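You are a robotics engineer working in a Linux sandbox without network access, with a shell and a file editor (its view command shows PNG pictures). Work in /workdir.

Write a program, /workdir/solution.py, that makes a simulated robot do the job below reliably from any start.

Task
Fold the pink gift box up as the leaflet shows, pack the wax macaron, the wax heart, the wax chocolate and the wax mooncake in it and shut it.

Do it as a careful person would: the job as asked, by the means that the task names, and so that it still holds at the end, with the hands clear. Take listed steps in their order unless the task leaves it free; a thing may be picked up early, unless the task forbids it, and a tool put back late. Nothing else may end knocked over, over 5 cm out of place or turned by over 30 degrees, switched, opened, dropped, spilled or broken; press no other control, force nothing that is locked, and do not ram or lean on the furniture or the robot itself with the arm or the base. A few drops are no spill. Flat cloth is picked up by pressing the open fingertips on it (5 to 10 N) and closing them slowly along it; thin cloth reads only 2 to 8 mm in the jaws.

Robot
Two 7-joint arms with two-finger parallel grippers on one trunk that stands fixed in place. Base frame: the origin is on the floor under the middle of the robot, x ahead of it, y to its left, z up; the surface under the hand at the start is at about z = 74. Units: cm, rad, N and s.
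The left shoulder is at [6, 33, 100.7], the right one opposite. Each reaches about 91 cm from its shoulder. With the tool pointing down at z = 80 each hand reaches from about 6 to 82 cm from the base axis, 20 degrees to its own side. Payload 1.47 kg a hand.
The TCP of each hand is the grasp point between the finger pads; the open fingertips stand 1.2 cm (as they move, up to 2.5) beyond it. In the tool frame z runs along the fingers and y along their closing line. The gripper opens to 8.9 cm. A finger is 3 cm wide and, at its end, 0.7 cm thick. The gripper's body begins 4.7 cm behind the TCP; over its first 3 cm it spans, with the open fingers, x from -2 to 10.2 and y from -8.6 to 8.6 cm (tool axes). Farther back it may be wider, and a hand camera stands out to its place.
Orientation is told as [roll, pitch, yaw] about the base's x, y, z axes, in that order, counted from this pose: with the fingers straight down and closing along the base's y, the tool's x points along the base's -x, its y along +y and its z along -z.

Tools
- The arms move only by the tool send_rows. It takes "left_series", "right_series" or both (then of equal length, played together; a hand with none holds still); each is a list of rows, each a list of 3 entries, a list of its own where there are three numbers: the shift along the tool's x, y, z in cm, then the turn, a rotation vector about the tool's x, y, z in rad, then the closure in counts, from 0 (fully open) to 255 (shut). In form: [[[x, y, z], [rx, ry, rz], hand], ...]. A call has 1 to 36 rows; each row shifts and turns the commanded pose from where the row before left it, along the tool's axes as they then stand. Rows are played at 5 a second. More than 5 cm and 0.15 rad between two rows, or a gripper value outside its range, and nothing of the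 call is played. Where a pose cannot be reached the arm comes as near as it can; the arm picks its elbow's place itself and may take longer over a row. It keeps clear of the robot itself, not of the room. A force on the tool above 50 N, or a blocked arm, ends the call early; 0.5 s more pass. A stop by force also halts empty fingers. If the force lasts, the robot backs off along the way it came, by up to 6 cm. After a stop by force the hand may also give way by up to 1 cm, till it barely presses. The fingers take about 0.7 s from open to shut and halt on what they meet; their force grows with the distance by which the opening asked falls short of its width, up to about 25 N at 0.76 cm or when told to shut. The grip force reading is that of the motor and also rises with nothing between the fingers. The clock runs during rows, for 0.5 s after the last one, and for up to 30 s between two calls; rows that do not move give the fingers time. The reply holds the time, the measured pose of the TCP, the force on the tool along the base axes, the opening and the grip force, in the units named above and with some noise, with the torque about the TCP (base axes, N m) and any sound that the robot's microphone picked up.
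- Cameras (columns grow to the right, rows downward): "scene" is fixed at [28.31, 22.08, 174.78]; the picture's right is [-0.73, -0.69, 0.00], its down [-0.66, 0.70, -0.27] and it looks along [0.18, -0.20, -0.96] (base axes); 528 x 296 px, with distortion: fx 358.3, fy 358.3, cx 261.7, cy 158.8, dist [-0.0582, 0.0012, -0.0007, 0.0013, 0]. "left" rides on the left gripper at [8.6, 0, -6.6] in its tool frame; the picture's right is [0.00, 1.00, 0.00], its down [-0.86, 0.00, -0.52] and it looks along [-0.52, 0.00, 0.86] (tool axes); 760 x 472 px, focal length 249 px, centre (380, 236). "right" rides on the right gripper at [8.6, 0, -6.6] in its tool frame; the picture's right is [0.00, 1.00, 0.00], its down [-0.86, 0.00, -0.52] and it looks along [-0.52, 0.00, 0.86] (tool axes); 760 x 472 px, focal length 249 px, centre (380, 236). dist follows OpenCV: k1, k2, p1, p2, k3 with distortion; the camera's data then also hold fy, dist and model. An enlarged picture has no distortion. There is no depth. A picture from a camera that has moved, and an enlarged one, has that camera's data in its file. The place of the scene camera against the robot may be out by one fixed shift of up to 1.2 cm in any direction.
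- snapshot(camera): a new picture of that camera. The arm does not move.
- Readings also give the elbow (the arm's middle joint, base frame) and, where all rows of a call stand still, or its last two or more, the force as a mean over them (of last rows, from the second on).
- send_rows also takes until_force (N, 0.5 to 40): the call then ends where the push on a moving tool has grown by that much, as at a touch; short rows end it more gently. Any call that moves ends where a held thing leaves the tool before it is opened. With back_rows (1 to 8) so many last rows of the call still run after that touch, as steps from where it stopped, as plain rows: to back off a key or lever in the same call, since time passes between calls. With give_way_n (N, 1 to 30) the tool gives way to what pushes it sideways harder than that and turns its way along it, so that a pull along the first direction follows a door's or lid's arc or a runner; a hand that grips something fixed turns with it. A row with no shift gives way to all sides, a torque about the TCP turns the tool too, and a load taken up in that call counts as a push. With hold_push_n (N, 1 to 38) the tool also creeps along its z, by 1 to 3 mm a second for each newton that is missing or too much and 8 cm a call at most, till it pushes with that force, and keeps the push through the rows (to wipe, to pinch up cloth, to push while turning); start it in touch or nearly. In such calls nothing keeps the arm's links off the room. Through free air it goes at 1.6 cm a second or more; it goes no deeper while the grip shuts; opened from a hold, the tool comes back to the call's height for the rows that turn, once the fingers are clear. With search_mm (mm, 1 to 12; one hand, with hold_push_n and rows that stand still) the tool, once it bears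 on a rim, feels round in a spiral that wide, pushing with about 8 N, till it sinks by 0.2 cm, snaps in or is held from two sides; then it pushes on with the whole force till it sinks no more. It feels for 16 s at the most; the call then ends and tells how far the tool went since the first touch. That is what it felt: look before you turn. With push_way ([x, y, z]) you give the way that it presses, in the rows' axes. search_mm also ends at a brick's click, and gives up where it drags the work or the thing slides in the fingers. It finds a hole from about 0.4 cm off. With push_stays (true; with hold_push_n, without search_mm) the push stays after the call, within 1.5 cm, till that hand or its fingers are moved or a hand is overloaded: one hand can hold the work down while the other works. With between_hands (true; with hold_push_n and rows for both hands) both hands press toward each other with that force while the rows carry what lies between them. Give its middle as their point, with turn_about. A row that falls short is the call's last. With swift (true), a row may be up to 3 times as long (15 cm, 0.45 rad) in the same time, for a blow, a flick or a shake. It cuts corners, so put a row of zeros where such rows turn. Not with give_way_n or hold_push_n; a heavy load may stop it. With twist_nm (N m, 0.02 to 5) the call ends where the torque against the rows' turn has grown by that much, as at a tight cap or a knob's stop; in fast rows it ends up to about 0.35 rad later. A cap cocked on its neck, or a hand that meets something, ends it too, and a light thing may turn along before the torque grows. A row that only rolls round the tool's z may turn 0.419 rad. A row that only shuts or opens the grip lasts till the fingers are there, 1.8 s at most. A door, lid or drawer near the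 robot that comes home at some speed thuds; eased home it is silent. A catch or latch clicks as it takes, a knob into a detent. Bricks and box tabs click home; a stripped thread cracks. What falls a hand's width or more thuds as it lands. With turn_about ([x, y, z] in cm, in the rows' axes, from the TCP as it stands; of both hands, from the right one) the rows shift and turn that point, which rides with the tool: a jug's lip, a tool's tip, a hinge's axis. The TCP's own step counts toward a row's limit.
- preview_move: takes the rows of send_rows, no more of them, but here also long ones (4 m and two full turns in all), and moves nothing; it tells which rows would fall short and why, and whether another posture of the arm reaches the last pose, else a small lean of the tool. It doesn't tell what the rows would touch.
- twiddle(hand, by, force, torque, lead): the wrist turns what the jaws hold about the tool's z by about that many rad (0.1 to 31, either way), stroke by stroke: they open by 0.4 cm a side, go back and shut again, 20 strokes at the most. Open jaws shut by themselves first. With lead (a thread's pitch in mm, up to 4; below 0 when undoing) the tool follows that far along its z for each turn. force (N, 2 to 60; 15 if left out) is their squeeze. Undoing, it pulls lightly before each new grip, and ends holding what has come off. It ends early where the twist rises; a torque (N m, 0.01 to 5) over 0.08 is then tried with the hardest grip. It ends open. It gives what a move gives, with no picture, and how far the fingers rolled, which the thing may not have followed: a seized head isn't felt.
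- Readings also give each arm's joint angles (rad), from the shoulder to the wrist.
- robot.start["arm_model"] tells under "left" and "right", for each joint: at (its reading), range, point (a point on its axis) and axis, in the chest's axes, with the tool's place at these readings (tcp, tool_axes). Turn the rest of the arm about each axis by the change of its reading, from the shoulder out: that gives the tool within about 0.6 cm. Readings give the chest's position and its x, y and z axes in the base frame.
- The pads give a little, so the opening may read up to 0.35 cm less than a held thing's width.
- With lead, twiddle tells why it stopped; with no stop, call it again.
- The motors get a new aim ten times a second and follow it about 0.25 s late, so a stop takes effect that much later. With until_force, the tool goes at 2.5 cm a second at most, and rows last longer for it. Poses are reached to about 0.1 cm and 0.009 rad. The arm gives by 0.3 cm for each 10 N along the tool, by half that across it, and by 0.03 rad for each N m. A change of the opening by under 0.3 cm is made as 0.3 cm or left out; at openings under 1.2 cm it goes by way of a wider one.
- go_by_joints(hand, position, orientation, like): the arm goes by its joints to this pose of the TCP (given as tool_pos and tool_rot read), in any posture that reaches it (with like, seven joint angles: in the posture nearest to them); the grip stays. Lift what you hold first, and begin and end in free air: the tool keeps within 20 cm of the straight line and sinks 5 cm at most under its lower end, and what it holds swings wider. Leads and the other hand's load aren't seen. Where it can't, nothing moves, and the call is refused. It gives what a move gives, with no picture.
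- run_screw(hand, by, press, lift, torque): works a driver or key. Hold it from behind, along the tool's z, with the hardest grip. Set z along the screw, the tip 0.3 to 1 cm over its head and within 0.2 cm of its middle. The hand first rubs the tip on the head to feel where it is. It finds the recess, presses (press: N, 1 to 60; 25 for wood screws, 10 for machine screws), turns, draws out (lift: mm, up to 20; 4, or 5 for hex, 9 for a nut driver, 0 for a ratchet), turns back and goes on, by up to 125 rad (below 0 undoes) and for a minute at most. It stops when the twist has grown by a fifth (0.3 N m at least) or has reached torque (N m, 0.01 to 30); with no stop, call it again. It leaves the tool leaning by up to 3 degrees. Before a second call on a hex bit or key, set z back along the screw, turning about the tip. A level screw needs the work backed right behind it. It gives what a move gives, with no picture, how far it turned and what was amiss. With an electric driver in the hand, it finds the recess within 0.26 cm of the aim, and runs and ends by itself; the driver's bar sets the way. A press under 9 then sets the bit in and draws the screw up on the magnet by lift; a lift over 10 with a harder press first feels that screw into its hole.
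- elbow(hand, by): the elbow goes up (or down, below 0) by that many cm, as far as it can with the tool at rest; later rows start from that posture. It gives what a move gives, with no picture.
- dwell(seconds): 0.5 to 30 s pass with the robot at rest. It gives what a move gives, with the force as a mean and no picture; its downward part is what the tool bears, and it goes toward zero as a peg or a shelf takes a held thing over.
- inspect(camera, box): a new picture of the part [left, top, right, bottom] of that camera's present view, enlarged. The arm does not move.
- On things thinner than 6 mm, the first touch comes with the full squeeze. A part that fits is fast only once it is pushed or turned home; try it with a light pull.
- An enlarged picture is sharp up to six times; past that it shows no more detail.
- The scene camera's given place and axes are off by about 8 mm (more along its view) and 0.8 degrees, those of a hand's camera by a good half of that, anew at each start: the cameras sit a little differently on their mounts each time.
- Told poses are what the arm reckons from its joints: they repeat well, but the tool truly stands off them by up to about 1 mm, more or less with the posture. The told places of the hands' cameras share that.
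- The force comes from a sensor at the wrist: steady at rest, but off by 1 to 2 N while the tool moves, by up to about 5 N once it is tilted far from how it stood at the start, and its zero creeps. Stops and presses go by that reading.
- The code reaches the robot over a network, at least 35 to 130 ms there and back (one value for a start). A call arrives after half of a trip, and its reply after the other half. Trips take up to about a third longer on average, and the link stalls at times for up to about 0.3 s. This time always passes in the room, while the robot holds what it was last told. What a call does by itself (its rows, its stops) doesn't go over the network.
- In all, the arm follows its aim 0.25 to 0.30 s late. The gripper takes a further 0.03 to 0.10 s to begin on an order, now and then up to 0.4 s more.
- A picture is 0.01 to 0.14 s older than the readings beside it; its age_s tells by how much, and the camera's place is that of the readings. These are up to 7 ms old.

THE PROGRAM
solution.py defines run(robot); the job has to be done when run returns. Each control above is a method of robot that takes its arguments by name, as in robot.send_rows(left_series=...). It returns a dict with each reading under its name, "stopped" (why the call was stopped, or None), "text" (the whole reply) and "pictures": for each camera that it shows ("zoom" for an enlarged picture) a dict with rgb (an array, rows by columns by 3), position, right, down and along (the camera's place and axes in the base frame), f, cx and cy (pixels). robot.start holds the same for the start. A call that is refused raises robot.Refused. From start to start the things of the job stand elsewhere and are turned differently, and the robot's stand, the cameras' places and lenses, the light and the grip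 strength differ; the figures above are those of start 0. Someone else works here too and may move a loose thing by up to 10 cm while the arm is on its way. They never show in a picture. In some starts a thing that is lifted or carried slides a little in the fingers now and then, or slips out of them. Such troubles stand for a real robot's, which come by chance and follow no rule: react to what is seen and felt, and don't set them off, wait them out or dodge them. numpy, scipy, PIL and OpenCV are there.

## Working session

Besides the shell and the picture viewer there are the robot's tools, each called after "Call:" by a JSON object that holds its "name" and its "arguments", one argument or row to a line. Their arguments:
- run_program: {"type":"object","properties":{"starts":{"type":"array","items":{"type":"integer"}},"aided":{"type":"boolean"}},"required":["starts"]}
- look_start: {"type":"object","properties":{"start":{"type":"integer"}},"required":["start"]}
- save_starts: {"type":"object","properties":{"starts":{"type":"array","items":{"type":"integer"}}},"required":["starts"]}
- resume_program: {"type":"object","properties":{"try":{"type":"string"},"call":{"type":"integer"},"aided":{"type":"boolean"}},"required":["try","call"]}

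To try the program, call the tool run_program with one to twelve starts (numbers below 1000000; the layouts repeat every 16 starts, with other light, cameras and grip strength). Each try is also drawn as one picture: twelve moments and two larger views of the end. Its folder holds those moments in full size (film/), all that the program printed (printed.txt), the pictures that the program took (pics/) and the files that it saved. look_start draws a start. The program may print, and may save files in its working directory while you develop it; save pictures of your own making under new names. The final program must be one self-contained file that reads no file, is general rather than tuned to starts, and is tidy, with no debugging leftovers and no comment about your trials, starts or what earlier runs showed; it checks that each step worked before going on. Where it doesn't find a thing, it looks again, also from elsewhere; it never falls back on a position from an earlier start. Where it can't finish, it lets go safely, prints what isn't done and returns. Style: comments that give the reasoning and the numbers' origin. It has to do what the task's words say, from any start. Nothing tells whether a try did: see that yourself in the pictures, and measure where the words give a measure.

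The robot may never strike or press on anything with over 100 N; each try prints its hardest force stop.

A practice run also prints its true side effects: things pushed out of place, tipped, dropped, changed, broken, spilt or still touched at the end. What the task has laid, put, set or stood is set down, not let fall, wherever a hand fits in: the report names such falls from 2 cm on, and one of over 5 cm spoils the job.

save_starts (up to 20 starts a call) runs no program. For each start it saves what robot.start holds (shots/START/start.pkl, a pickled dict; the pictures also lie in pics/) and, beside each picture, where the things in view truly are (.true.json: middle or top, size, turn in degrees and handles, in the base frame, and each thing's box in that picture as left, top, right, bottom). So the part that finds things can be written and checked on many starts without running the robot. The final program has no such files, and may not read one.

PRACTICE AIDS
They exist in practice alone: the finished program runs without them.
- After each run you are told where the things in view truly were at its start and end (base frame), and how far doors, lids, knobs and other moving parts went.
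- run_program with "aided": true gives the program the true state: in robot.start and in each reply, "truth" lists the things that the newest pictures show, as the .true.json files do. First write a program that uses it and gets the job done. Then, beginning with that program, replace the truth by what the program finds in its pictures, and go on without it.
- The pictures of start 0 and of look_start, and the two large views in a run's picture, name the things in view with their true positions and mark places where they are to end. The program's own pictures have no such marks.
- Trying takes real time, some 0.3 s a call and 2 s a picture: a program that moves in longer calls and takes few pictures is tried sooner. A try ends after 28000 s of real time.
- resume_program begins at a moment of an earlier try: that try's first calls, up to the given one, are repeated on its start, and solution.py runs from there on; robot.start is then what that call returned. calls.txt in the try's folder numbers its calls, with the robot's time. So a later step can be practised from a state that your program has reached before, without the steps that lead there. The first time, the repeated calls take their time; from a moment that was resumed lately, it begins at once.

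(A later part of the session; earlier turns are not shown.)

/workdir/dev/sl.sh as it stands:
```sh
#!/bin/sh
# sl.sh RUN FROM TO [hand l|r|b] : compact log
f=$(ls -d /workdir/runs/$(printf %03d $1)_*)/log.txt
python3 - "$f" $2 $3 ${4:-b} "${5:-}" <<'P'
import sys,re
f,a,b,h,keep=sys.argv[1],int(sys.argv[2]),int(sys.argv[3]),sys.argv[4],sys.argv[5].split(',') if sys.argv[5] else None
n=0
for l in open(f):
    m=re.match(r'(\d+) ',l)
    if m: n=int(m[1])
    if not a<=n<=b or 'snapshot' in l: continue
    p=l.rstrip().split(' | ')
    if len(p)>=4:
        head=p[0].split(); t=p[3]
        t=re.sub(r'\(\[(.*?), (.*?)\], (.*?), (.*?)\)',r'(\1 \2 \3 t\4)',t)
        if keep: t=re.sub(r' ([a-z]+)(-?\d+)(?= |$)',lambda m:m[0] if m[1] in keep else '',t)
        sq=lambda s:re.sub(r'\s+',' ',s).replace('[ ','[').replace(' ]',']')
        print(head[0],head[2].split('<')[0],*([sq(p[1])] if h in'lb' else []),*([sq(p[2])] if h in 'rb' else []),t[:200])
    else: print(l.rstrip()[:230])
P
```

```bash
cd /workdir && dev/sl.sh 66 166 287 b fw,wt,iw,ns,fs | cut -c1-180 | grep -v "^1[789]. lift_edge:117"
```

```text
look 166 raise_front:1267<_resume:1779 s0.81 [51.49 -0.45 -1.14] err [-0.11 -0.05 -0.14]
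167 lift_edge:1151 l [-0.05 -14.77 2.61] F[-0.3 -0.4 -0.1] w4.45 r [-0.06 2.42 1.15] F[1.7 -0.1 19.6] w0.00 (51.6 -0.4 179.0 t0) ns78 fs78
168 lift_edge:1153 l [-0.03 -14.79 0.07] F[1.1 -0.4 4.6] w4.45 r [-0.06 2.41 1.15] F[1.3 -0.3 18.8] w0.00 (51.6 -0.4 179.0 t0) ns78 fs78
169 lift_edge:1154 l [-0.11 -14.08 0.06] F[1.4 -4.9 4.8] w4.56 r [-0.06 2.42 1.14] F[1.3 0. 19.] w0.00 (51.6 -0.4 179.0 t0) ns78 fs78
182 lift_edge:1181 l [0.02 -14.61 0.22] F[0.1 -0.2 0.1] w4.45 r [-0.07 2.41 1.14] F[1.2 1.9 21.] w0.00 (51.6 -0.4 179.0 t0) fw2 ns78 fs78
183 lift_edge:1190 l [-0.02 -14.36 0.27] F[0.5 -0.2 0.2] w4.45 r [-0.06 2.41 1.14] F[1.1 2.1 20.9] w0.00 (51.6 -0.4 179.0 t0) fw3 ns78 fs78
184 lift_edge:1190 l [-0.03 -14.14 0.19] F[-0.2 -0.3 0.5] w4.45 r [-0.06 2.4 1.14] F[1.1 1.9 20.9] w0.00 (51.6 -0.4 179.0 t0) fw3 ns78 fs78
185 lift_edge:1190 l [-0.02 -14.05 0.16] F[0.5 -3.7 0.7] w4.52 r [-0.06 2.41 1.14] F[1.1 2.1 21.] w0.00 (51.6 -0.4 179.0 t0) fw2 ns78 fs78
186 lift_edge:1190 l [-0.02 -13.99 0.73] F[0.2 -6.6 0.3] w4.56 r [-0.06 2.41 1.14] F[1. 2. 21.] w0.00 (51.6 -0.4 179.0 t0) fw6 ns78 fs78
187 lift_edge:1190 l [-0. -13.91 1.27] F[0.2 -6.8 0.7] w4.56 r [-0.06 2.42 1.14] F[0.9 2.2 21.] w0.00 (51.6 -0.4 179.0 t0) fw8 wt2 ns78 fs78
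188 lift_edge:1190 l [-0.01 -13.81 1.93] F[0.2 -6.2 0.7] w4.56 r [-0.06 2.41 1.14] F[1. 2.1 20.8] w0.00 (51.6 -0.4 179.0 t0) fw10 wt4 iw3 ns78 fs78
189 lift_edge:1190 l [0. -13.65 2.5] F[-0.1 -5.7 0.9] w4.56 r [-0.06 2.41 1.14] F[0.9 2. 20.7] w0.00 (51.6 -0.4 179.0 t0) fw13 wt6 iw5 ns78 fs78
190 lift_edge:1190 l [-0.02 -13.38 3.11] F[-0.2 -4.9 0.6] w4.52 r [-0.06 2.41 1.14] F[1. 2.1 21.1] w0.00 (51.6 -0.4 179.0 t0) fw16 wt8 iw6 ns78 fs78
191 lift_edge:1190 l [-0. -13.09 3.71] F[-0.2 -3.3 -0.1] w4.52 r [-0.06 2.41 1.14] F[1.4 2.5 21.5] w0.00 (51.6 -0.4 179.0 t0) fw19 wt9 iw8 ns78 fs78
192 wait:747 l [-0.01 -13.1 3.69] F[0.8 -3.3 0.2] w4.52 r [-0.07 2.41 1.14] F[1.1 2.2 21.] w0.00 (51.6 -0.4 179.0 t0) fw19 wt9 iw8 ns78 fs78
193 lift_edge:1181 l [-0. -14.55 0.2] F[0.1 0.1 0.2] w4.45 r [-0.05 2.42 1.14] F[-1.4 -0.1 18.2] w0.00 (51.6 -0.4 179.0 t0) fw5 ns78 fs78
194 lift_edge:1190 l [0.02 -14.34 0.2] F[0.3 0. 0.4] w4.45 r [-0.06 2.41 1.14] F[-1.6 -0.2 18.] w0.00 (51.6 -0.4 179.0 t0) fw5 ns78 fs78
195 lift_edge:1190 l [-0.04 -14.05 0.24] F[0.2 -0.1 0.3] w4.45 r [-0.06 2.41 1.14] F[-1.8 -0.3 17.8] w0.00 (51.6 -0.4 179.0 t0) fw5 ns78 fs78
196 lift_edge:1190 l [-0.07 -13.96 0.24] F[-0.9 -2.5 0.2] w4.48 r [-0.06 2.41 1.14] F[-1.7 -0.1 17.7] w0.00 (51.6 -0.4 179.0 t0) fw5 ns78 fs78
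197 lift_edge:1190 l [-0.07 -13.85 0.75] F[0.7 -6.1 0.7] w4.56 r [-0.07 2.41 1.12] F[-1.5 -0. 17.8] w0.00 (51.6 -0.4 179.0 t0) fw9 ns78 fs78
198 lift_edge:1190 l [-0.04 -13.74 1.28] F[0.2 -6.5 0.8] w4.56 r [-0.05 2.43 1.12] F[-1.3 0.4 17.9] w0.00 (51.6 -0.5 179.0 t0) fw11 wt2 iw2 ns78 fs78
199 lift_edge:1190 l [-0.06 -13.59 1.91] F[0.5 -5.9 0.8] w4.56 r [-0.06 2.42 1.12] F[-1.1 0.5 18.1] w0.00 (51.6 -0.5 179.0 t0) fw13 wt4 iw4 ns78 fs78
200 lift_edge:1190 l [-0.05 -13.38 2.49] F[0.1 -5.2 0.9] w4.52 r [-0.06 2.41 1.12] F[-1. 0.5 18.1] w0.00 (51.6 -0.5 179.0 t0) fw16 wt6 iw5 ns78 fs78
201 lift_edge:1190 l [-0.04 -13.15 3.07] F[-0.3 -3.7 0.3] w4.52 r [-0.06 2.42 1.12] F[-0.9 0.5 18.2] w0.00 (51.6 -0.5 179.0 t0) fw19 wt8 iw6 ns78 fs78
202 lift_edge:1190 l [-0.04 -12.85 3.61] F[0.7 -3.6 0.3] w4.52 r [-0.06 2.41 1.12] F[-0.9 0.6 18.3] w0.00 (51.6 -0.5 179.0 t0) fw22 wt9 iw8 ns78 fs78
203 wait:747 l [-0.05 -12.84 3.61] F[0.7 -3.6 0.3] w4.52 r [-0.05 2.42 1.12] F[-0.9 0.6 18.2] w0.00 (51.6 -0.5 179.0 t0) fw22 wt9 iw8 ns78 fs78
204 raise_front:1270 l [-0.06 -5.96 7.34] F[-1.1 -1.6 0.6] w4.48 r [-0.06 2.41 1.12] F[-0.7 0.7 18.3] w0.00 (51.6 -0.5 179.0 t0) fw84 wt8 iw6 ns78 fs76
205 raise_front:1272 l [0.03 -5.87 7.3] F[0.4 -1.3 1.5] w2.81 r [-0.06 2.41 1.12] F[-0.8 0.9 18.5] w0.00 (51.6 -0.5 179.0 t0) fw86 wt6 iw5 ns78 fs76
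206 raise_front:1273 l [0.01 -13.51 10.31] F[0.2 -0.1 0.3] w2.77 r [-0.06 2.41 1.12] F[-0.8 0.6 17.9] w0.00 (51.6 -0.5 179.0 t0) fw47 wt13 ns78 fs76
207 rise:665 l [-0.03 -13.47 10.28] F[0.2 -0.1 -0.1] w2.77 r [0.7 2.46 11.98] F[0.4 -0.2 -0.1] w0.00 (51.3 -0.6 179.0 t0) fw46 wt13 ns78 fs76
208 swing:671 l [-0.04 -13.47 10.28] F[-0.1 -0.1 0.] w2.77 r [1.91 14.04 15.04] F[0.1 -0.5 -0.2] w0.00 (51.3 -0.6 179.0 t0) fw46 wt13 fs76
209 rise:665 l [-0.06 -13.53 11.95] F[0.2 0. 0.2] w2.77 r [1.95 14.03 15.] F[0.3 0.1 0.] w0.00 (51.3 -0.6 179.0 t0) fw46 wt13
210 swing:671 l [2.04 -8.03 14.93] F[0. -0.1 0.3] w2.77 r [1.95 14.03 15.] F[0.1 0.1 0.1] w0.00 (51.3 -0.6 179.0 t0) fw46 wt13 ns78
211 swing:675 l [2.04 -8.03 14.97] F[-0. -0.1 0.4] w0.00 r [1.95 14.03 15.] F[0.1 -0. 0.] w0.00 (51.3 -0.6 179.0 t0) fw46 wt13 ns78
## look 213 stand_by:899<_resume:1779 s0.96 [51.18 -0.56 -1.1 ] err [-0.12  0.04 -0.1 ] fw48/46 wt14/13 iw-1/1
214 rise:665 l [1.75 -8.02 19.94] F[-0.2 -0.6 0.1] w0.00 r [1.67 14.01 15.] F[0.1 -0.1 0.2] w0.00 (51.3 -0.6 179.0 t0) wt13
215 swing:671 l [9.75 -30.39 23.57] F[0. -0.2 0.1] w0.00 r [1.68 14. 15.] F[-0. 0.1 0.2] w0.00 (51.3 -0.6 179.0 t0) ns78 fs76
216 swing:671 l [9.75 -30.41 23.57] F[0. -0.2 0.3] w0.00 r [-0.06 2.46 10.8] F[0.1 0.2 -0.1] w0.00 (51.3 -0.6 179.0 t0) fw46 wt13 ns78 fs76
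217 swing:675 l [9.75 -30.4 23.57] F[-0.1 -0.1 0.3] w0.00 r [-0.07 2.48 11.97] F[0. 0.1 -0.] w8.89 (51.3 -0.6 179.0 t0) fw46 wt13 ns78 fs76
look 218 slide:932<settle:965 s0.91 [51.25 -0.59 -1.28] err [-0.05  0.01 -0.28]
219 slide:933 l [9.92 -30.38 23.57] F[-0.1 -0.1 0.3] w0.00 r [-0.04 2.51 1.54] F[0. -0.1 0.1] w8.89 (51.3 -0.6 179.0 t0) fw46 wt13 ns78 fs76
220 slide:935 l [9.92 -30.39 23.57] F[0. -0.2 0.3] w0.00 r [-0.1 2.45 0.29] F[0.1 0.6 0.7] w8.89 (51.3 -0.5 179.0 t0) fw46 wt13 ns78 fs76
221 slide:938 l [9.93 -30.39 23.58] F[0. -0.2 0.4] w0.00 r [-0.11 2.43 0.26] F[1.2 0.7 6.5] w8.93 (51.3 -0.5 179.0 t0) fw46 wt13 ns78 fs76
222 slide:940 l [10.01 -30.01 23.58] F[-0.1 -0.2 0.4] w0.00 r [-0. 2.51 0.25] F[3.3 2.2 8.3] w8.93 (51.9 -0.2 179.0 t0) fw46 wt13 ns78 fs76
223 slide:941 l [10.01 -30.01 23.58] F[-0.1 -0.1 0.4] w0.00 r [-0.11 2.39 0.24] F[2.8 1.9 7.6] w8.93 (52.0 -0.1 179.0 t0) fw46 wt13 ns78 fs76
224 rise:665 l [9.98 -30.01 23.57] F[0.1 0.1 0.3] w0.00 r [-0.07 2.54 11.87] F[0.4 -0.1 -0.4] w8.89 (52.0 -0.1 179.0 t0) fw46 wt13 ns78 fs76
225 swing:671 l [9.99 -30.01 23.57] F[-0. 0. 0.3] w0.00 r [2.01 14.02 16.23] F[0.3 -0. 0.] w8.89 (52.0 -0.1 179.0 t0) ns78 fs76
226 swing:675 l [9.99 -30.02 23.57] F[-0. -0. 0.2] w0.00 r [1.98 14.04 14.96] F[0.2 0.1 -0.1] w0.00 (52.0 -0.1 179.0 t0) ns78 fs76
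227 swing:671 l [1.96 -7.99 15.01] F[0.3 -0.2 0.4] w0.00 r [1.98 14.05 14.97] F[0.1 0.1 0.] w0.00 (52.0 -0.1 179.0 t0) fw46 wt13 ns78
look 229 stand_by:899<settle:968 s0.95 [51.98 -0.06 -0.7 ] err [-0.02  0.04  0.3 ]
230 swing:671 l [-0.02 -11.99 11.99] F[0.4 -0.1 0.3] w0.00 r [1.78 14.02 14.97] F[0.2 0. -0.1] w0.00 (52.0 -0.1 179.0 t0) fw46 wt13
231 swing:671 l [0.02 -12. 12.] F[0.1 0.1 0.2] w0.00 r [-0.02 6.5 12.1] F[0.5 0.1 -0.5] w0.00 (52.0 -0.1 179.0 t0) fw46 wt13 ns78
232 press:686 l [0.02 -12.01 12.] F[0.1 0.1 0.] w0.00 r [-0.02 2.53 2.7] F[0.5 0. -0.4] w0.00 (52.0 -0.1 179.0 t0) fw46 wt13 ns78 fs76
233 press:688 l [0.02 -12. 12.] F[0.2 0. 0.] w0.00 r [-0.08 2.46 1.2] F[-0.1 -0. 0.3] w0.00 (52.1 -0.1 179.0 t0) fw46 wt13 ns78 fs76
234 press:693 l [0.03 -12.01 12.04] F[0.2 0. 0.] w0.00 r [-0.13 2.43 1.17] F[2.8 1.5 8.8] w0.00 (52.1 0.0 179.0 t0) fw46 wt13 ns78 fs76
235 press:693 l [0.04 -12.01 12.04] F[0.2 0.1 0.1] w0.00 r [-0.13 2.42 1.11] F[3.5 1.4 15.6] w0.00 (52.1 0.0 179.0 t0) fw46 wt13 ns78 fs76
236 press:693 l [0.04 -12.01 12.04] F[0.1 0. 0.] w0.00 r [-0.12 2.42 1.1] F[1.8 0.8 17.8] w0.00 (52.1 0.0 179.0 t0) fw46 wt13 ns78 fs76
237 press:693 l [0.05 -12.02 12.05] F[0.1 0. 0.] w0.00 r [-0.12 2.42 1.11] F[2.2 -0.1 19.5] w0.00 (52.1 0.0 179.0 t0) fw46 wt13 ns78 fs76
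238 press:693 l [0.04 -12.02 12.04] F[0.1 0.1 -0.1] w0.00 r [-0.12 2.42 1.11] F[0.5 -0.9 18.7] w0.00 (52.1 0.0 179.0 t0) fw46 wt13 ns78 fs76
239 roll_front:1285 l [-10.46 -1.99 3.03] F[0.2 -0.2 0.] w0.00 r [-0.12 2.42 1.11] F[-0.8 -0.4 17.6] w0.00 (52.1 0.0 179.0 t0) fw46 wt13 ns78 fs76
240 roll_front:1286 l [-8.79 -2.19 3.08] F[-7.8 -0.6 -1.7] w0.00 r [0.08 2.39 1.13] F[2.8 -0.4 19.8] w0.00 (51.9 0.0 -180.0 t0) fw45 wt13 ns78 fs92
241 roll_front:1287 l [-10.43 -2. 10.05] F[0.1 -0.1 0.2] w0.00 r [-0.12 2.42 1.13] F[2.7 -0.6 19.4] w0.00 (51.9 0.0 -179.0 t0) fw45 wt13 ns78 fs85
242 roll_front:1285 l [10.61 -1.95 3.1] F[-0. 0.1 0.3] w0.00 r [-0.13 2.42 1.13] F[2.9 -0.4 19.7] w0.00 (51.9 0.0 -179.0 t0) fw45 wt13 ns78 fs85
243 roll_front:1286 l [8.85 -2.02 3.03] F[6.6 -1.2 3.3] w0.00 r [-0.23 2.45 1.13] F[1.3 -0.6 19.] w0.00 (52.0 0.0 -180.0 t0) fw44 wt13 ns92 fs85
244 roll_front:1287 l [10.53 -2.03 10.1] F[0.2 -0.3 0.7] w0.00 r [-0.13 2.42 1.13] F[1.4 -0.7 19.] w0.00 (52.0 0.0 -180.0 t0) fw44 wt13 ns86 fs85
245 roll_front:1288 l [0.07 -13.98 11.03] F[0.2 0.3 0.2] w0.00 r [-0.12 2.43 1.13] F[1.6 -0.3 19.5] w0.00 (52.0 0.0 -180.0 t0) fw44 wt13 ns86 fs85
look 246 roll_front:1289<_resume:1779 s0.51 [51.99  0.26  0.84] err [-0.01  0.26  0.84]
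247 roll_front:1294 l [0.05 -13.19 8.14] F[0.6 -0.3 0.] w2.47 r [0.03 2.74 1.13] F[1.4 -0.6 18.5] w0.00 (52.0 0.0 -180.0 t0) fw44 wt13 ns86 fs85
248 roll_front:1295 l [0.1 -8.31 6.61] F[0.5 -0.4 0.2] w2.47 r [0.03 2.74 1.13] F[1. -0.9 18.5] w0.00 (52.0 0.0 -180.0 t0) fw66 wt14 iw2 ns85 fs83
249 roll_front:1296 l [0.06 -6.04 6.84] F[0.5 -1.4 0.8] w5.02 r [0.02 2.74 1.13] F[1. -0.8 18.8] w0.00 (52.0 0.0 -180.0 t0) fw82 wt17 iw2 ns84 fs83
250 roll_front:1301 l [0.13 -4.23 7.39] F[0.9 -1.7 0.2] w4.98 r [0.03 2.74 1.13] F[1.2 -0.6 18.9] w0.00 (52.0 0.0 -180.0 t0) fw91 wt22 iw5 ns84 fs83
251 roll_front:1301 l [0.06 -3.54 6.93] F[0.2 -2.3 2.2] w5.02 r [0.03 2.74 1.13] F[1. -0.6 18.6] w0.00 (52.0 0.0 -180.0 t0) fw91 wt30 iw9 ns84 fs83
252 roll_front:1301 l [0.06 -2.8 6.26] F[0.8 -2.3 3.1] w5.02 r [0.03 2.74 1.13] F[1.4 -0.4 19.4] w0.00 (52.0 0.0 -180.0 t0) fw91 wt43 iw12 ns84 fs83
253 roll_front:1301 l [0.08 -2.33 5.4] F[0.6 -1.7 3.5] w4.75 r [0.03 2.74 1.13] F[1. -0.6 18.7] w0.00 (52.0 0.0 -180.0 t0) fw91 wt59 iw12 ns84 fs84
254 roll_front:1301 l [0.12 -2.11 4.42] F[0.4 -1.4 4.] w4.37 r [0.03 2.74 1.13] F[1.2 -0.6 18.9] w0.00 (52.0 0.0 -180.0 t0) fw91 wt75 iw12 ns86 fs86
255 roll_front:1301 l [0.09 -2.11 3.75] F[2.1 -1.2 6.3] w3.99 r [0.03 2.74 1.13] F[0.9 -0.8 18.3] w0.00 (52.0 0.0 -180.0 t0) fw91 wt81 iw18 ns88 fs88
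256 roll_front:1301 l [0.11 -2.36 2.96] F[0.6 1. 3.] w3.69 r [0.03 2.74 1.13] F[1. -0.6 18.4] w0.00 (52.0 0.0 -180.0 t0) fw90 wt98 iw16 ns91 fs91
257 roll_front:1301 l [0.11 -2.69 2.44] F[0.6 1.5 4.9] w3.08 r [0.03 2.74 1.13] F[1. -0.5 18.9] w0.00 (52.0 0.0 -180.0 t0) fw90 wt98 iw28 ns91 fs91
258 roll_front:1301 l [0.1 -3.24 2.06] F[0.1 -0.4 1.2] w2.43 r [0.02 2.81 1.17] F[0.4 0.5 1.4] w0.00 (52.0 0.0 -180.0 t0) fw90 wt98 iw43 ns91 fs91 stopped in row 1 (left hand): the
259 roll_front:1301 l [0.01 -3.44 1.98] F[2.1 2. 5.3] w2.36 r [0.02 2.66 1.17] F[-0.5 -0.4 1.5] w0.00 (52.0 0.0 -180.0 t0) fw90 wt98 iw46 ns91 fs91
260 roll_front:1301 l [-0.01 -4.04 1.79] F[2.2 3.1 6.7] w1.98 r [0.06 2.73 1.17] F[-0.3 -1. 1.6] w0.00 (52.1 0.2 -180.0 t0) fw90 wt98 iw56 ns91 fs91
261 roll_front:1301 l [-0.1 -4.63 1.81] F[2.5 3. 9.1] w1.86 r [0.03 2.75 1.17] F[-0.7 -0.9 1.7] w0.00 (52.1 0.3 -180.0 t0) fw88 wt97 iw60 ns91 fs90
262 roll_front:1301 l [-0.14 -4.8 1.83] F[2.4 2.1 10.1] w1.86 r [0.03 2.75 1.17] F[-0.2 -0.9 1.8] w0.00 (52.2 0.4 -180.0 t0) fw88 wt97 iw60 ns91 fs90
263 seat_tabs:1312 l [-0.05 -5.18 1.83] F[0.4 -1.8 0.6] w2.28 r [0.04 2.82 1.2] F[0.4 0.7 2.6] w0.00 (52.1 0.6 -179.0 t0) fw89 wt97 iw52 ns90 fs90
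264 seat_tabs:1314 l [-4.12 -5.16 1.96] F[2.1 -0. 1.3] w2.32 r [-0.03 2.68 1.18] F[-0.9 -0.4 2.6] w0.00 (55.6 0.4 175.0 t0) fw89 wt98 iw57 ns90 fs90
265 seat_tabs:1315 l [-4.23 -5.31 2.03] F[3.7 -0.2 2.4] w1.98 r [-0.05 2.88 1.23] F[-1.9 0.9 3.3] w0.00 (56.1 0.5 178.0 t0) fw88 wt95 iw63 ns90 fs90
266 rise:665 l [-4.25 -5.48 2.01] F[0.3 -0.3 1.9] w1.86 r [0.22 2.65 4.14] F[-0. 0.1 0.] w0.00 (56.4 0.5 -179.0 t0) fw88 wt95 iw63 ns90 fs90
267 seat_tabs:1317 l [-4.21 -5.49 2.] F[0.4 0. 2.2] w1.86 r [5.71 0.92 9.15] F[0. 0.3 0.] w0.00 (56.4 0.5 -179.0 t0) fw88 wt95 iw63 ns90 fs90
268 seat_tabs:1318 l [-4.2 -5.48 2.] F[0.2 0.2 2.4] w1.86 r [5.63 -5.54 8.17] F[-0.5 -0.1 0.2] w0.00 (56.4 0.5 -179.0 t0) fw88 wt95 iw63 ns90 fs90
269 press:686 l [-4.2 -5.48 2.] F[0.5 0. 2.6] w1.86 r [5.69 -5.52 7.54] F[-0.5 0.2 0.4] w0.00 (56.4 0.5 -179.0 t0) fw88 wt95 iw63 ns90 fs90
270 press:688 l [-4.19 -5.48 2.] F[0.7 0.1 2.9] w1.86 r [5.69 -5.5 4.98] F[0.3 0.3 -0.3] w0.00 (56.4 0.5 -179.0 t0) fw88 wt95 iw63 ns90 fs90
271 press:693 l [-4.19 -5.48 2.] F[0.4 0.1 2.3] w1.86 r [5.64 -5.44 4.5] F[0.1 -0. -0.1] w0.00 (56.4 0.5 -179.0 t0) fw88 wt95 iw63 ns90 fs90
272 press:693 l [-4.19 -5.48 2.] F[0.4 0.1 2.6] w1.86 r [5.65 -5.45 4.] F[0.1 -0. 0.1] w0.00 (56.4 0.5 -179.0 t0) fw88 wt95 iw63 ns90 fs90
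273 press:693 l [-4.19 -5.48 2.] F[0.5 0.1 2.5] w1.86 r [5.63 -5.48 3.49] F[-0.1 0.2 0.] w0.00 (56.4 0.5 -179.0 t0) fw88 wt95 iw63 ns90 fs90
274 press:693 l [-4.19 -5.48 2.] F[0.4 0.1 2.5] w1.86 r [5.61 -5.51 3.04] F[0.3 0.1 0.] w0.00 (56.4 0.5 -179.0 t0) fw88 wt95 iw63 ns90 fs90
275 press:693 l [-4.19 -5.48 2.] F[0.4 0.1 2.6] w1.86 r [5.61 -5.49 2.5] F[-0. -0.2 -0.2] w0.00 (56.4 0.5 -179.0 t0) fw88 wt95 iw63 ns90 fs90
276 press:693 l [-4.19 -5.48 2.] F[0.7 0. 3.] w1.86 r [5.6 -5.51 1.99] F[0.1 0.2 -0.4] w0.00 (56.4 0.5 -179.0 t0) fw88 wt95 iw63 ns90 fs90
277 press:693 l [-4.19 -5.48 2.] F[0.4 0.1 2.6] w1.86 r [5.61 -5.49 1.55] F[0.4 -0.1 -0.2] w0.00 (56.4 0.5 -179.0 t0) fw88 wt95 iw63 ns90 fs90
278 grip:620 l [-4.2 -5.49 2.04] F[0.4 0.5 2.2] w3.38 r [5.62 -5.48 1.56] F[0.3 0. -0.1] w0.00 (56.4 0.7 -179.0 t0) fw87 wt92 iw51 ns90 fs90
279 let_go:1660 l [-5.04 -5.6 7.9] F[0.2 -0.4 0.2] w3.34 r [5.62 -5.48 1.56] F[0.4 -0.2 -0.2] w0.00 (57.2 0.7 -179.0 t1) fw55 wt60 iw36 ns87 fs86
280 let_go:1660 l [-5.03 -5.57 7.88] F[0.2 -0.4 0.3] w3.38 r [6.61 -5.04 7.45] F[-0.3 0. 0.3] w0.00 (57.2 0.7 -179.0 t0) fw50 wt56 iw36 ns86 fs85
281 rise:665 l [-5.01 -5.57 7.9] F[0.3 -0.3 0.6] w3.38 r [6.75 -4.99 13.23] F[0.2 -0.2 -0.3] w0.00 (57.2 0.7 -179.0 t0) fw50 wt56 iw36 ns86 fs85
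282 swing:671 l [-5.02 -5.54 7.9] F[0.4 -0.2 0.4] w3.38 r [1.96 14.02 15.03] F[0.5 -0. -0.1] w0.00 (57.2 0.7 -179.0 t0) fw50 wt56 iw36 ns86 fs85
283 rise:665 l [-4.94 -5.62 11.88] F[-0. -0.5 0.] w3.34 r [1.95 14.02 15.04] F[0.1 -0. -0.2] w0.00 (57.2 0.7 -179.0 t0) fw50 wt56 iw36 ns86 fs85
284 swing:671 l [2. -8. 14.97] F[0.1 -0.1 0.3] w3.38 r [1.96 14.02 15.04] F[0.4 -0.1 -0.1] w0.00 (57.2 0.7 -179.0 t0) fw50 wt56 iw36 ns86
285 swing:675 l [1.98 -8. 14.96] F[0.1 -0. 0.1] w0.00 r [1.96 14.02 15.04] F[0.2 -0. -0.2] w0.00 (57.2 0.7 -179.0 t0) fw50 wt56 iw36 ns86
## look 287 stand_by:899<_resume:1779 s0.81 [57.11  0.76  0.52] err [-0.09  0.06 -0.48] fw48/50 wt33/56 iw67/36
```

```bash
cd /workdir && dev/sl.sh 66 287 320 r fw,nbe,fbe | cut -c1-150;  dev/sl.sh 66 377 420 r fw,nbe,fbe | cut -c1-150
```

```text
## look 287 stand_by:899<_resume:1779 s0.81 [57.11  0.76  0.52] err [-0.09  0.06 -0.48] fw48/50 wt33/56 iw67/36
288 rise:665 r [6.85 14.63 15.03] F[0.1 -0.1 -0.2] w0.00 (57.2 0.7 -179.0 t0) nbe64 fbe74
289 swing:671 r [6.86 14.64 15.04] F[0.3 0.1 -0.2] w0.00 (57.2 0.7 -179.0 t0) nbe64 fbe74
290 swing:671 r [-0.01 2.54 10.84] F[0.3 0.1 -0.2] w0.00 (57.2 0.7 -179.0 t0) fw50 nbe64 fbe74
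291 swing:675 r [-0.03 2.52 12.05] F[0.3 0.2 0.1] w8.89 (57.2 0.7 -179.0 t0) fw50 nbe64 fbe74
look 292 slide:932<settle:965 s0.75 [57.1   0.63  0.44] err [-0.1  -0.07 -0.56]
293 slide:933 r [-0.02 2.5 1.51] F[0.3 0.4 -0.1] w8.89 (57.2 0.7 -179.0 t0) fw50 nbe64 fbe74
294 slide:935 r [-0.05 2.46 0.28] F[0.1 -0.2 0.6] w8.89 (57.2 0.8 -179.0 t0) fw50 nbe64 fbe74
295 slide:938 r [-0.09 2.43 0.28] F[2. 0.9 6.2] w8.89 (57.3 0.8 -179.0 t0) fw50 nbe64 fbe74
296 slide:940 r [-0.34 2.46 0.25] F[-2.3 0. 5.2] w8.93 (53.7 0.6 -179.0 t0) fw50 nbe64 fbe74
297 slide:941 r [-0.08 2.47 0.25] F[-2.5 -0.1 6.1] w8.93 (53.5 0.6 -179.0 t0) fw50 nbe64 fbe74
298 rise:665 r [0.23 2.5 12.1] F[-0.3 -0.4 0.4] w8.89 (53.3 0.6 -179.0 t0) fw50 nbe64 fbe74
299 swing:671 r [1.99 14.02 16.12] F[-0. -0.2 0.3] w8.89 (53.3 0.6 -179.0 t0) nbe64 fbe74
300 swing:675 r [1.99 14.04 15.01] F[-0.1 -0.3 0.2] w0.00 (53.3 0.6 -179.0 t0) nbe64 fbe74
301 swing:671 r [1.99 14.05 15.01] F[0.1 -0.4 0.] w0.00 (53.3 0.6 -179.0 t0) fw50 nbe64
look 303 stand_by:899<settle:968 s0.69 [53.22  0.66  0.98] err [-0.08  0.06 -0.02]
304 rise:665 r [3.46 14.64 15.01] F[-0.1 -0.5 0.] w0.00 (53.3 0.6 -179.0 t0) fw50 nbe64 fbe74
305 swing:671 r [3.46 14.64 15.01] F[-0. -0.4 0.1] w0.00 (53.3 0.6 -179.0 t0) nbe64 fbe74
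306 swing:671 r [-0.02 2.52 10.76] F[0.1 -0.1 0.] w0.00 (53.3 0.6 -179.0 t0) fw50 nbe64 fbe74
307 swing:675 r [-0.04 2.52 11.98] F[-0.1 -0.2 0.1] w8.89 (53.3 0.6 -179.0 t0) fw50 nbe64 fbe74
look 308 slide:932<settle:965 s0.73 [53.26  0.46  0.78] err [-0.04 -0.14 -0.22]
309 slide:933 r [-0.09 2.52 1.51] F[-0.3 -0.1 0.] w8.89 (53.3 0.6 -179.0 t0) fw50 nbe64 fbe74
310 slide:935 r [-0.03 2.46 0.28] F[0.1 0.1 0.5] w8.89 (53.4 0.6 -179.0 t0) fw50 nbe64 fbe74
311 slide:938 r [-0.06 2.42 0.25] F[2.4 0.4 6.3] w8.93 (53.4 0.7 -179.0 t0) fw50 nbe64 fbe74
312 slide:940 r [-0.35 2.42 0.25] F[-2.1 -0.6 4.4] w8.93 (52.6 0.4 -179.0 t0) fw50 nbe64 fbe74
313 slide:941 r [-0.04 2.46 0.28] F[-2.1 0. 5.7] w8.93 (52.4 0.4 -179.0 t0) fw50 nbe64 fbe74
314 rise:665 r [0.33 2.64 11.96] F[0.1 -0.3 -0.3] w8.89 (52.3 0.4 -179.0 t0) fw50 nbe64 fbe74
315 swing:671 r [2.01 14.03 16.18] F[0.4 0. 0.3] w8.89 (52.3 0.4 -179.0 t0) nbe64 fbe74
316 swing:675 r [2.01 14.01 14.98] F[0.3 -0.1 -0.] w0.00 (52.3 0.4 -179.0 t0) nbe64 fbe74
317 swing:671 r [2.01 14.02 14.98] F[0.2 -0.2 0.1] w0.00 (52.3 0.4 -179.0 t0) fw50 nbe64
look 319 stand_by:899<settle:968 s0.71 [52.17  0.42  0.74] err [-0.13  0.02 -0.26]
320 swing:671 r [2.36 14.41 14.97] F[0.3 -0. 0.1] w0.00 (52.3 0.4 -179.0 t0) fw50 nbe64
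## look 377 stand_by:899<_resume:1779 s0.74 [57.06  1.02  2.93] err [-0.04  0.02 -0.07] fw47/50 wt37/56 iw66/41
378 rise:665 r [7.07 14.26 15.01] F[0.1 -0. 0.] w0.00 (57.1 1.0 -177.0 t0) nbe64 fbe74
379 swing:671 r [7.07 14.26 15.01] F[0. 0.1 0.] w0.00 (57.1 1.0 -177.0 t0) nbe64 fbe74
380 swing:671 r [-0. 2.54 10.86] F[1. 0.3 0.1] w0.00 (57.1 1.0 -177.0 t0) fw50 nbe64 fbe74
381 swing:675 r [-0.02 2.54 12.04] F[0.2 0.2 0.1] w8.89 (57.1 1.0 -177.0 t0) fw50 nbe64 fbe74
look 382 slide:932<settle:965 s0.77 [57.07  0.9   2.85] err [-0.03 -0.1  -0.15]
383 slide:933 r [-0.12 2.42 1.57] F[0.2 -0. 0.1] w8.89 (57.1 1.0 -177.0 t0) fw50 nbe64 fbe74
384 slide:935 r [-0.05 2.45 0.27] F[0.1 0.2 0.7] w8.89 (57.2 1.0 -177.0 t0) fw50 nbe64 fbe74
385 slide:938 r [-0.11 2.43 0.27] F[2.3 1.3 6.4] w8.93 (57.2 1.1 -177.0 t0) fw50 nbe64 fbe74
386 slide:940 r [-0.27 2.48 0.27] F[-2.3 -0.2 5.4] w8.93 (53.7 0.8 -178.0 t0) fw50 nbe64 fbe74
387 slide:941 r [-0.1 2.43 0.25] F[-2.5 0.7 5.9] w8.93 (53.6 0.8 -178.0 t0) fw50 nbe64 fbe74
388 rise:665 r [0.2 2.46 12.06] F[-0.1 -0.1 0.] w8.89 (53.4 0.8 -178.0 t0) fw50 nbe64 fbe74
389 swing:671 r [1.97 13.99 16.24] F[-0.2 0.1 -0.2] w8.89 (53.4 0.8 -178.0 t0) nbe64 fbe74
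390 swing:675 r [1.95 13.99 15.04] F[-0.2 0.1 -0.1] w0.00 (53.4 0.8 -178.0 t0) nbe64 fbe74
391 swing:671 r [1.95 14. 15.04] F[-0.1 0.3 -0.2] w0.00 (53.4 0.8 -178.0 t0) fw50 nbe64
look 393 stand_by:899<settle:968 s0.69 [53.26  0.83  1.92] err [-0.14  0.03 -0.08]
394 rise:665 r [3.7 14.7 15.04] F[-0.1 0.1 -0.1] w0.00 (53.4 0.8 -178.0 t0) fw50 nbe64 fbe74
395 swing:671 r [3.71 14.7 15.05] F[0. 0.1 0.] w0.00 (53.4 0.8 -178.0 t0) nbe64 fbe74
396 swing:671 r [-0. 2.44 10.77] F[0.3 0.4 -0.1] w0.00 (53.4 0.8 -178.0 t0) fw50 nbe64 fbe74
397 swing:675 r [-0.02 2.53 12.02] F[0. 0.3 0.1] w8.89 (53.4 0.8 -178.0 t0) fw50 nbe64 fbe74
look 398 slide:932<settle:965 s0.81 [53.35  0.7   1.73] err [-0.05 -0.1  -0.27]
399 slide:933 r [-0.02 2.47 1.54] F[0. 0.7 0.2] w8.89 (53.4 0.8 -178.0 t0) fw50 nbe64 fbe74
400 slide:935 r [-0.05 2.47 0.28] F[0.3 -0.4 0.3] w8.89 (53.4 0.8 -178.0 t0) fw50 nbe64 fbe74
401 slide:938 r [-0.1 2.43 0.26] F[2.3 0.6 6.7] w8.93 (53.4 0.8 -178.0 t0) fw50 nbe64 fbe74
402 slide:940 r [-0.3 2.39 0.27] F[-2.3 -1.2 4.7] w8.93 (52.5 0.5 -178.0 t0) fw50 nbe64 fbe74
403 slide:941 r [-0.02 2.49 0.25] F[-2.3 -0.9 5.5] w8.93 (52.3 0.5 -178.0 t0) fw50 nbe64 fbe74
404 rise:665 r [0.21 2.59 11.96] F[-0.2 -0.5 -0.1] w8.89 (52.2 0.4 -178.0 t0) fw50 nbe64 fbe74
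405 swing:671 r [1.96 14.08 16.2] F[0.2 -0.4 -0.2] w8.89 (52.2 0.4 -178.0 t0) nbe64 fbe74
406 swing:675 r [1.94 13.98 15.] F[-0. -0.6 -0.2] w0.00 (52.2 0.4 -178.0 t0) nbe64 fbe74
407 swing:671 r [1.94 13.99 15.] F[-0. -0.7 -0.2] w0.00 (52.2 0.4 -178.0 t0) fw50 nbe64
look 409 stand_by:899<settle:968 s0.66 [52.15  0.48  1.41] err [-0.05  0.08 -0.59]
410 swing:671 r [2.44 14.41 15.] F[-0.1 -0.5 -0.3] w0.00 (52.2 0.4 -178.0 t0) fw50 nbe64
411 swing:671 r [-0. 6.54 12.1] F[0.5 -0.5 -0.6] w0.00 (52.2 0.4 -178.0 t0) fw50 nbe64 fbe74
412 press:686 r [-0.05 2.4 2.73] F[-0. -0.8 -0.3] w0.00 (52.2 0.4 -178.0 t0) fw50 nbe64 fbe74
413 press:688 r [-0.09 2.46 1.19] F[0. 0.2 0.4] w0.00 (52.2 0.4 -178.0 t0) fw50 nbe64 fbe74
414 press:693 r [-0.08 2.46 1.16] F[2.2 1.3 8.5] w0.00 (52.2 0.4 -178.0 t0) fw50 nbe64 fbe74
415 press:693 r [-0.1 2.47 1.12] F[4.4 1.7 17.2] w0.00 (52.2 0.4 -178.0 t0) fw50 nbe64 fbe74
416 press:693 r [-0.1 2.47 1.12] F[3.7 1.2 18.6] w0.00 (52.2 0.4 -178.0 t0) fw50 nbe64 fbe74
417 press:693 r [-0.09 2.48 1.13] F[0.2 -1.6 16.2] w0.00 (52.2 0.4 -178.0 t0) fw50 nbe64 fbe74
418 press:693 r [-0.1 2.47 1.12] F[2.1 0.4 20.5] w0.00 (52.2 0.4 -178.0 t0) fw50 nbe64 fbe74
419 press:693 r [-0.1 2.47 1.12] F[0.5 -0.1 19.7] w0.00 (52.2 0.4 -178.0 t0) fw50 nbe64 fbe74
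420 roll_front:1285 r [-0.1 2.47 1.12] F[0.5 -0.1 19.9] w0.00 (52.2 0.4 -178.0 t0) fw50 nbe64 fbe74
```

```bash
cd /workdir && dev/sl.sh 66 428 500 b fw,wt,iw,nbe | cut -c1-190 | grep -v "swing\|rise"
```

```text
428 roll_front:1294 l [-0.07 -13.1 8.14] F[0.7 -0.1 0.] w2.47 r [-0.06 2.18 1.13] F[0.9 0.2 20.8] w0.00 (52.2 0.5 -178.0 t0) fw49 wt56 iw41 nbe64
429 roll_front:1295 l [-0.02 -8.26 6.6] F[0.7 -0.4 0.1] w2.47 r [-0.05 2.18 1.12] F[0.5 -0.2 20.1] w0.00 (52.2 0.5 -178.0 t0) fw49 wt56 iw41 nbe64
430 roll_front:1296 l [-0.02 -5.91 6.8] F[0.7 -0.6 -0.1] w5.02 r [-0.06 2.18 1.12] F[0.5 -0.2 20.1] w0.00 (52.2 0.5 -178.0 t0) fw49 wt56 iw41 nbe64
431 roll_front:1301 l [-0.05 -4.21 7.28] F[0.7 -1.9 0.3] w5.02 r [-0.07 2.18 1.12] F[0.3 -0.6 19.6] w0.00 (52.2 0.5 -178.0 t0) fw67 wt56 iw41 nbe64
432 roll_front:1301 l [-0.05 -3.48 6.85] F[0.7 -2.9 0.9] w5.02 r [-0.05 2.19 1.12] F[0.6 -0.3 20.] w0.00 (52.2 0.5 -178.0 t0) fw76 wt56 iw41 nbe64
433 roll_front:1301 l [-0.12 -2.93 6.03] F[1. -4.3 2.2] w5.05 r [-0.06 2.18 1.12] F[0.8 -0.1 20.7] w0.00 (52.2 0.5 -178.0 t0) fw85 wt56 iw41 nbe64
434 roll_front:1301 l [-0.1 -2.47 5.13] F[-0.2 -4.2 0.9] w4.79 r [-0.06 2.18 1.12] F[0.2 -0.6 19.5] w0.00 (52.2 0.5 -178.0 t0) fw86 wt56 iw41 nbe64
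435 roll_front:1301 l [-0.03 -2.28 4.08] F[0.1 -3.7 -0.3] w4.48 r [-0.05 2.19 1.12] F[0.6 -0.1 20.] w0.00 (52.2 0.4 -178.0 t0) fw87 wt59 iw42 nbe64
436 roll_front:1301 l [-0.01 -2.39 3.28] F[-0.1 -4.4 0.6] w3.91 r [-0.06 2.18 1.12] F[0.6 -0.2 20.] w0.00 (52.2 0.4 -178.0 t0) fw89 wt64 iw49 nbe64
437 roll_front:1301 l [0.01 -2.62 2.65] F[1.3 -3.4 1.5] w3.61 r [-0.06 2.19 1.12] F[0.6 -0.3 19.9] w0.00 (52.2 0.4 -178.0 t0) fw91 wt70 iw53 nbe64
438 roll_front:1301 l [0.01 -3.14 2.13] F[3. -5.7 4.3] w3.04 r [-0.07 2.19 1.12] F[0.4 -0.1 20.1] w0.00 (52.2 0.4 -178.0 t0) fw91 wt75 iw59 nbe64
439 roll_front:1301 l [-0.07 -3.79 1.94] F[2.5 -5.9 6.8] w2.36 r [-0.06 2.19 1.12] F[0.5 0.1 19.8] w0.00 (52.2 0.4 -178.0 t0) fw91 wt82 iw64 nbe64
440 roll_front:1301 l [0. -4.25 1.49] F[2.2 -4.7 5.6] w2.20 r [-0.05 2.19 1.12] F[0.3 0.2 19.8] w0.00 (52.2 0.4 -178.0 t0) fw89 wt89 iw66 nbe64
441 roll_front:1301 l [-0.01 -4.88 1.54] F[3. -1.8 6.1] w1.75 r [-0.07 2.18 1.13] F[0.6 0.2 20.] w0.00 (52.2 0.4 -178.0 t0) fw89 wt85 iw77 nbe64
442 roll_front:1301 l [0. -5.02 1.54] F[1.3 0.4 2.2] w1.67 r [-0.06 2.18 1.13] F[0.5 0.2 19.8] w0.00 (52.2 0.4 -178.0 t0) fw88 wt82 iw82 nbe64
443 seat_tabs:1312 l [0.01 -5.12 1.69] F[1.1 -1.8 -3.] w2.28 r [-0.05 2.18 1.13] F[0.8 0.3 20.3] w0.00 (52.2 0.4 -178.0 t0) fw89 wt82 iw69 nbe64
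444 seat_tabs:1314 l [-4.07 -4.99 2.09] F[3.2 -0.4 0.1] w2.24 r [-0.31 2.34 1.14] F[-2.7 0.9 18.2] w0.00 (52.7 0.3 179.0 t0) fw88 wt86 iw67 nbe64
445 seat_tabs:1315 l [-3.97 -5.25 2.09] F[7. -2.6 2.7] w1.82 r [-0.07 2.19 1.14] F[-3. 0.7 18.2] w0.00 (52.7 0.3 179.0 t0) fw89 wt86 iw75 nbe64
447 seat_tabs:1317 l [-4.27 -5.3 2.] F[0.3 -0.2 0.4] w1.75 r [6.08 1.05 7.95] F[0.5 -0. -0.3] w0.00 (53.2 0.1 -178.0 t0) fw88 wt87 iw75 nbe64
448 seat_tabs:1318 l [-4.28 -5.32 2.] F[0.6 -0. 0.6] w1.71 r [6.07 -5.33 7.01] F[0.1 -0.1 0.1] w0.00 (53.3 0.1 -178.0 t0) fw88 wt87 iw75 nbe64
449 press:686 l [-4.28 -5.32 2.] F[0.5 -0.4 0.3] w1.71 r [6.02 -5.38 6.43] F[-0.1 0.2 0.1] w0.00 (53.3 0.1 -178.0 t0) fw88 wt87 iw75 nbe64
450 press:688 l [-4.29 -5.34 2.] F[0.2 -0.7 0.3] w1.75 r [6.06 -5.37 4.28] F[0.1 -0. 1.2] w0.00 (53.3 0.1 -178.0 t0) fw88 wt87 iw74 nbe64
451 press:693 l [-4.31 -5.34 2.] F[-0.8 -0.8 -0.1] w1.75 r [6.03 -5.39 4.2] F[2.7 1.2 7.7] w0.00 (53.3 0.1 -178.0 t0) fw88 wt88 iw74 nbe64
452 press:693 l [-4.31 -5.34 2.] F[-1.3 -0.8 -0.4] w1.75 r [6.03 -5.39 4.18] F[3. 3.4 13.9] w0.00 (53.3 0.1 -178.0 t0) fw88 wt88 iw74 nbe64
453 press:693 l [-4.31 -5.34 2.] F[-1.7 -0.9 -0.4] w1.75 r [6.03 -5.39 4.17] F[3. 3. 18.2] w0.00 (53.3 0.1 -178.0 t0) fw88 wt88 iw74 nbe64
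454 press:693 l [-4.32 -5.34 2.] F[-1.5 -1. -0.2] w1.75 r [6.03 -5.39 4.18] F[-0.2 0.5 17.4] w0.00 (53.3 0.1 -178.0 t0) fw88 wt88 iw74 nbe64
455 press:693 l [-4.32 -5.34 2.] F[-1.5 -0.9 -0.1] w1.75 r [6.04 -5.4 4.18] F[0.2 -0. 18.8] w0.00 (53.3 0.1 -178.0 t0) fw88 wt88 iw74 nbe64
456 seat_tabs:1322 l [-4.31 -5.34 2.02] F[-0.7 -1. -0.3] w1.71 r [6.04 -5.4 4.18] F[0.2 -0.1 18.7] w0.00 (53.3 0.1 -178.0 t0) fw88 wt88 iw74 nbe64
457 seat_tabs:1325 l [-4.31 -5.34 2.02] F[-0.6 -1.1 -0.4] w1.71 r [6.03 -5.39 4.18] F[0.8 0.8 20.5] w0.00 (53.3 0.1 -178.0 t0) fw88 wt88 iw74 nbe64
458 seat_tabs:1325 l [-4.3 -5.35 2.02] F[-0.7 -1.1 -0.2] w1.71 r [6.04 -5.4 4.17] F[1.7 1.4 22.2] w0.00 (53.3 0.1 -178.0 t0) fw88 wt88 iw74 nbe64
459 seat_tabs:1322 l [-4.29 -5.36 2.05] F[-1.4 1. -0.3] w1.71 r [6.04 -5.4 4.18] F[1.8 1.3 22.3] w0.00 (53.3 0.1 -178.0 t0) fw88 wt88 iw74 nbe64
460 seat_tabs:1325 l [-4.29 -5.38 2.05] F[-1.3 1.9 -0.3] w1.71 r [6.04 -5.4 4.18] F[0. 0.7 21.5] w0.00 (53.3 0.1 -178.0 t0) fw88 wt88 iw74 nbe64
461 seat_tabs:1325 l [-4.29 -5.38 2.05] F[-1. 1.9 -0.4] w1.71 r [6.04 -5.4 4.18] F[-0.2 -0.9 20.9] w0.00 (53.3 0.1 -178.0 t0) fw88 wt87 iw74 nbe64
462 seat_tabs:1322 l [-4.28 -5.42 2.05] F[-1. 2.1 -0.3] w1.71 r [6.04 -5.4 4.18] F[-0.3 -0.8 20.8] w0.00 (53.3 0.1 -178.0 t0) fw88 wt87 iw75 nbe64
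463 seat_tabs:1325 l [-4.29 -5.44 2.05] F[-1.4 2. -0.3] w1.71 r [6.03 -5.4 4.17] F[1.8 1.3 26.] w0.00 (53.3 0.2 -178.0 t0) fw88 wt87 iw74 nbe64
464 seat_tabs:1325 l [-4.29 -5.45 2.05] F[-1.6 1.9 -0.3] w1.71 r [6.04 -5.4 4.16] F[3.5 2.8 30.] w0.00 (53.3 0.2 -178.0 t0) fw88 wt87 iw74 nbe64
465 seat_tabs:1322 l [-4.2 -5.4 2.04] F[0.3 -0.4 -0.1] w1.71 r [6.03 -5.41 4.16] F[3.3 2.2 29.2] w0.00 (53.3 0.2 -178.0 t0) fw88 wt88 iw73 nbe64
466 seat_tabs:1325 l [-4.19 -5.38 2.04] F[0.4 -0.7 -0.1] w1.71 r [6.04 -5.4 4.16] F[1.4 1.6 31.1] w0.00 (53.3 0.2 -178.0 t0) fw88 wt88 iw73 nbe64
467 seat_tabs:1325 l [-4.19 -5.38 2.04] F[0.5 -0.6 -0.2] w1.71 r [6.04 -5.4 4.16] F[-0.4 0.5 30.1] w0.00 (53.3 0.2 -178.0 t0) fw88 wt88 iw73 nbe64
468 seat_tabs:1327 l [-4.13 -5.34 2.04] F[3. -0.2 0.9] w1.71 r [6.36 -5.09 4.2] F[-4.1 -3.8 8.3] w0.00 (53.2 0.1 -178.0 t0) fw88 wt88 iw73 nbe64
470 grip:620 l [-4.6 -5.64 2.1] F[0.4 0.1 1.7] w3.00 r [6.53 -4.99 12.] F[-0. -0.1 -0.1] w0.00 (53.5 0.3 -176.0 t0) fw86 wt81 iw62 nbe64
## look 476 stand_by:899<_resume:1779 s0.96 [54.03  0.36 28.53] err [-0.07  0.06 -0.47] fw48/50 wt36/56 iw67/44
look 481 slide:932<settle:965 s0.85 [54.2   0.17 28.38] err [ 0.1  -0.13 -0.62]
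482 slide:933 l [-3.46 -32.02 23.5] F[0.1 0.1 0.] w0.00 r [0.01 2.55 1.53] F[0.1 -0.5 -0.3] w8.89 (54.1 0.3 -151.0 t0) fw50 wt56 iw44 nbe64
483 slide:935 l [-3.46 -32.02 23.5] F[0.1 -0. 0.1] w0.00 r [-0. 2.53 0.27] F[0.3 0.3 0.8] w8.89 (54.1 0.3 -151.0 t0) fw50 wt56 iw44 nbe64
484 slide:938 l [-3.44 -32.01 23.51] F[0. 0.1 0.2] w0.00 r [-0.1 2.51 0.29] F[2.3 0.5 6.6] w8.93 (54.2 0.4 -151.0 t0) fw50 wt56 iw44 nbe64
485 slide:940 l [9.98 -29.98 23.51] F[0.4 -0.4 0.1] w0.00 r [-0.22 2.44 0.27] F[-0.9 0.2 5.9] w8.93 (52.2 0.4 -160.0 t0) fw50 wt56 iw44 nbe59
486 slide:941 l [9.98 -29.98 23.5] F[0.4 -0.3 0.] w0.00 r [0. 2.53 0.26] F[-2. 0. 5.7] w8.93 (52.0 0.4 -160.0 t0) fw50 wt56 iw44 nbe58
look 492 stand_by:899<settle:968 s0.90 [51.65  0.34 19.43] err [-0.05  0.04 -0.57]
look 497 slide:932<settle:965 s0.80 [51.8   0.15 19.22] err [ 0.1  -0.15 -0.78]
498 slide:933 l [-0.59 -31.4 23.55] F[0.2 0. 0.] w0.00 r [-0.01 2.57 1.56] F[0.1 0.2 0.3] w8.89 (51.7 0.3 -160.0 t0) fw50 wt56 iw44 nbe58
499 slide:935 l [-0.59 -31.4 23.55] F[0.2 0.1 0.1] w0.00 r [-0.03 2.54 0.3] F[0.1 0.2 0.8] w8.89 (51.7 0.3 -160.0 t0) fw50 wt56 iw44 nbe58
500 slide:938 l [-0.58 -31.4 23.56] F[0.1 0.2 -0.1] w0.00 r [-0.1 2.51 0.27] F[2.7 0.7 6.9] w8.93 (51.8 0.3 -160.0 t0) fw50 wt56 iw44 nbe58
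```

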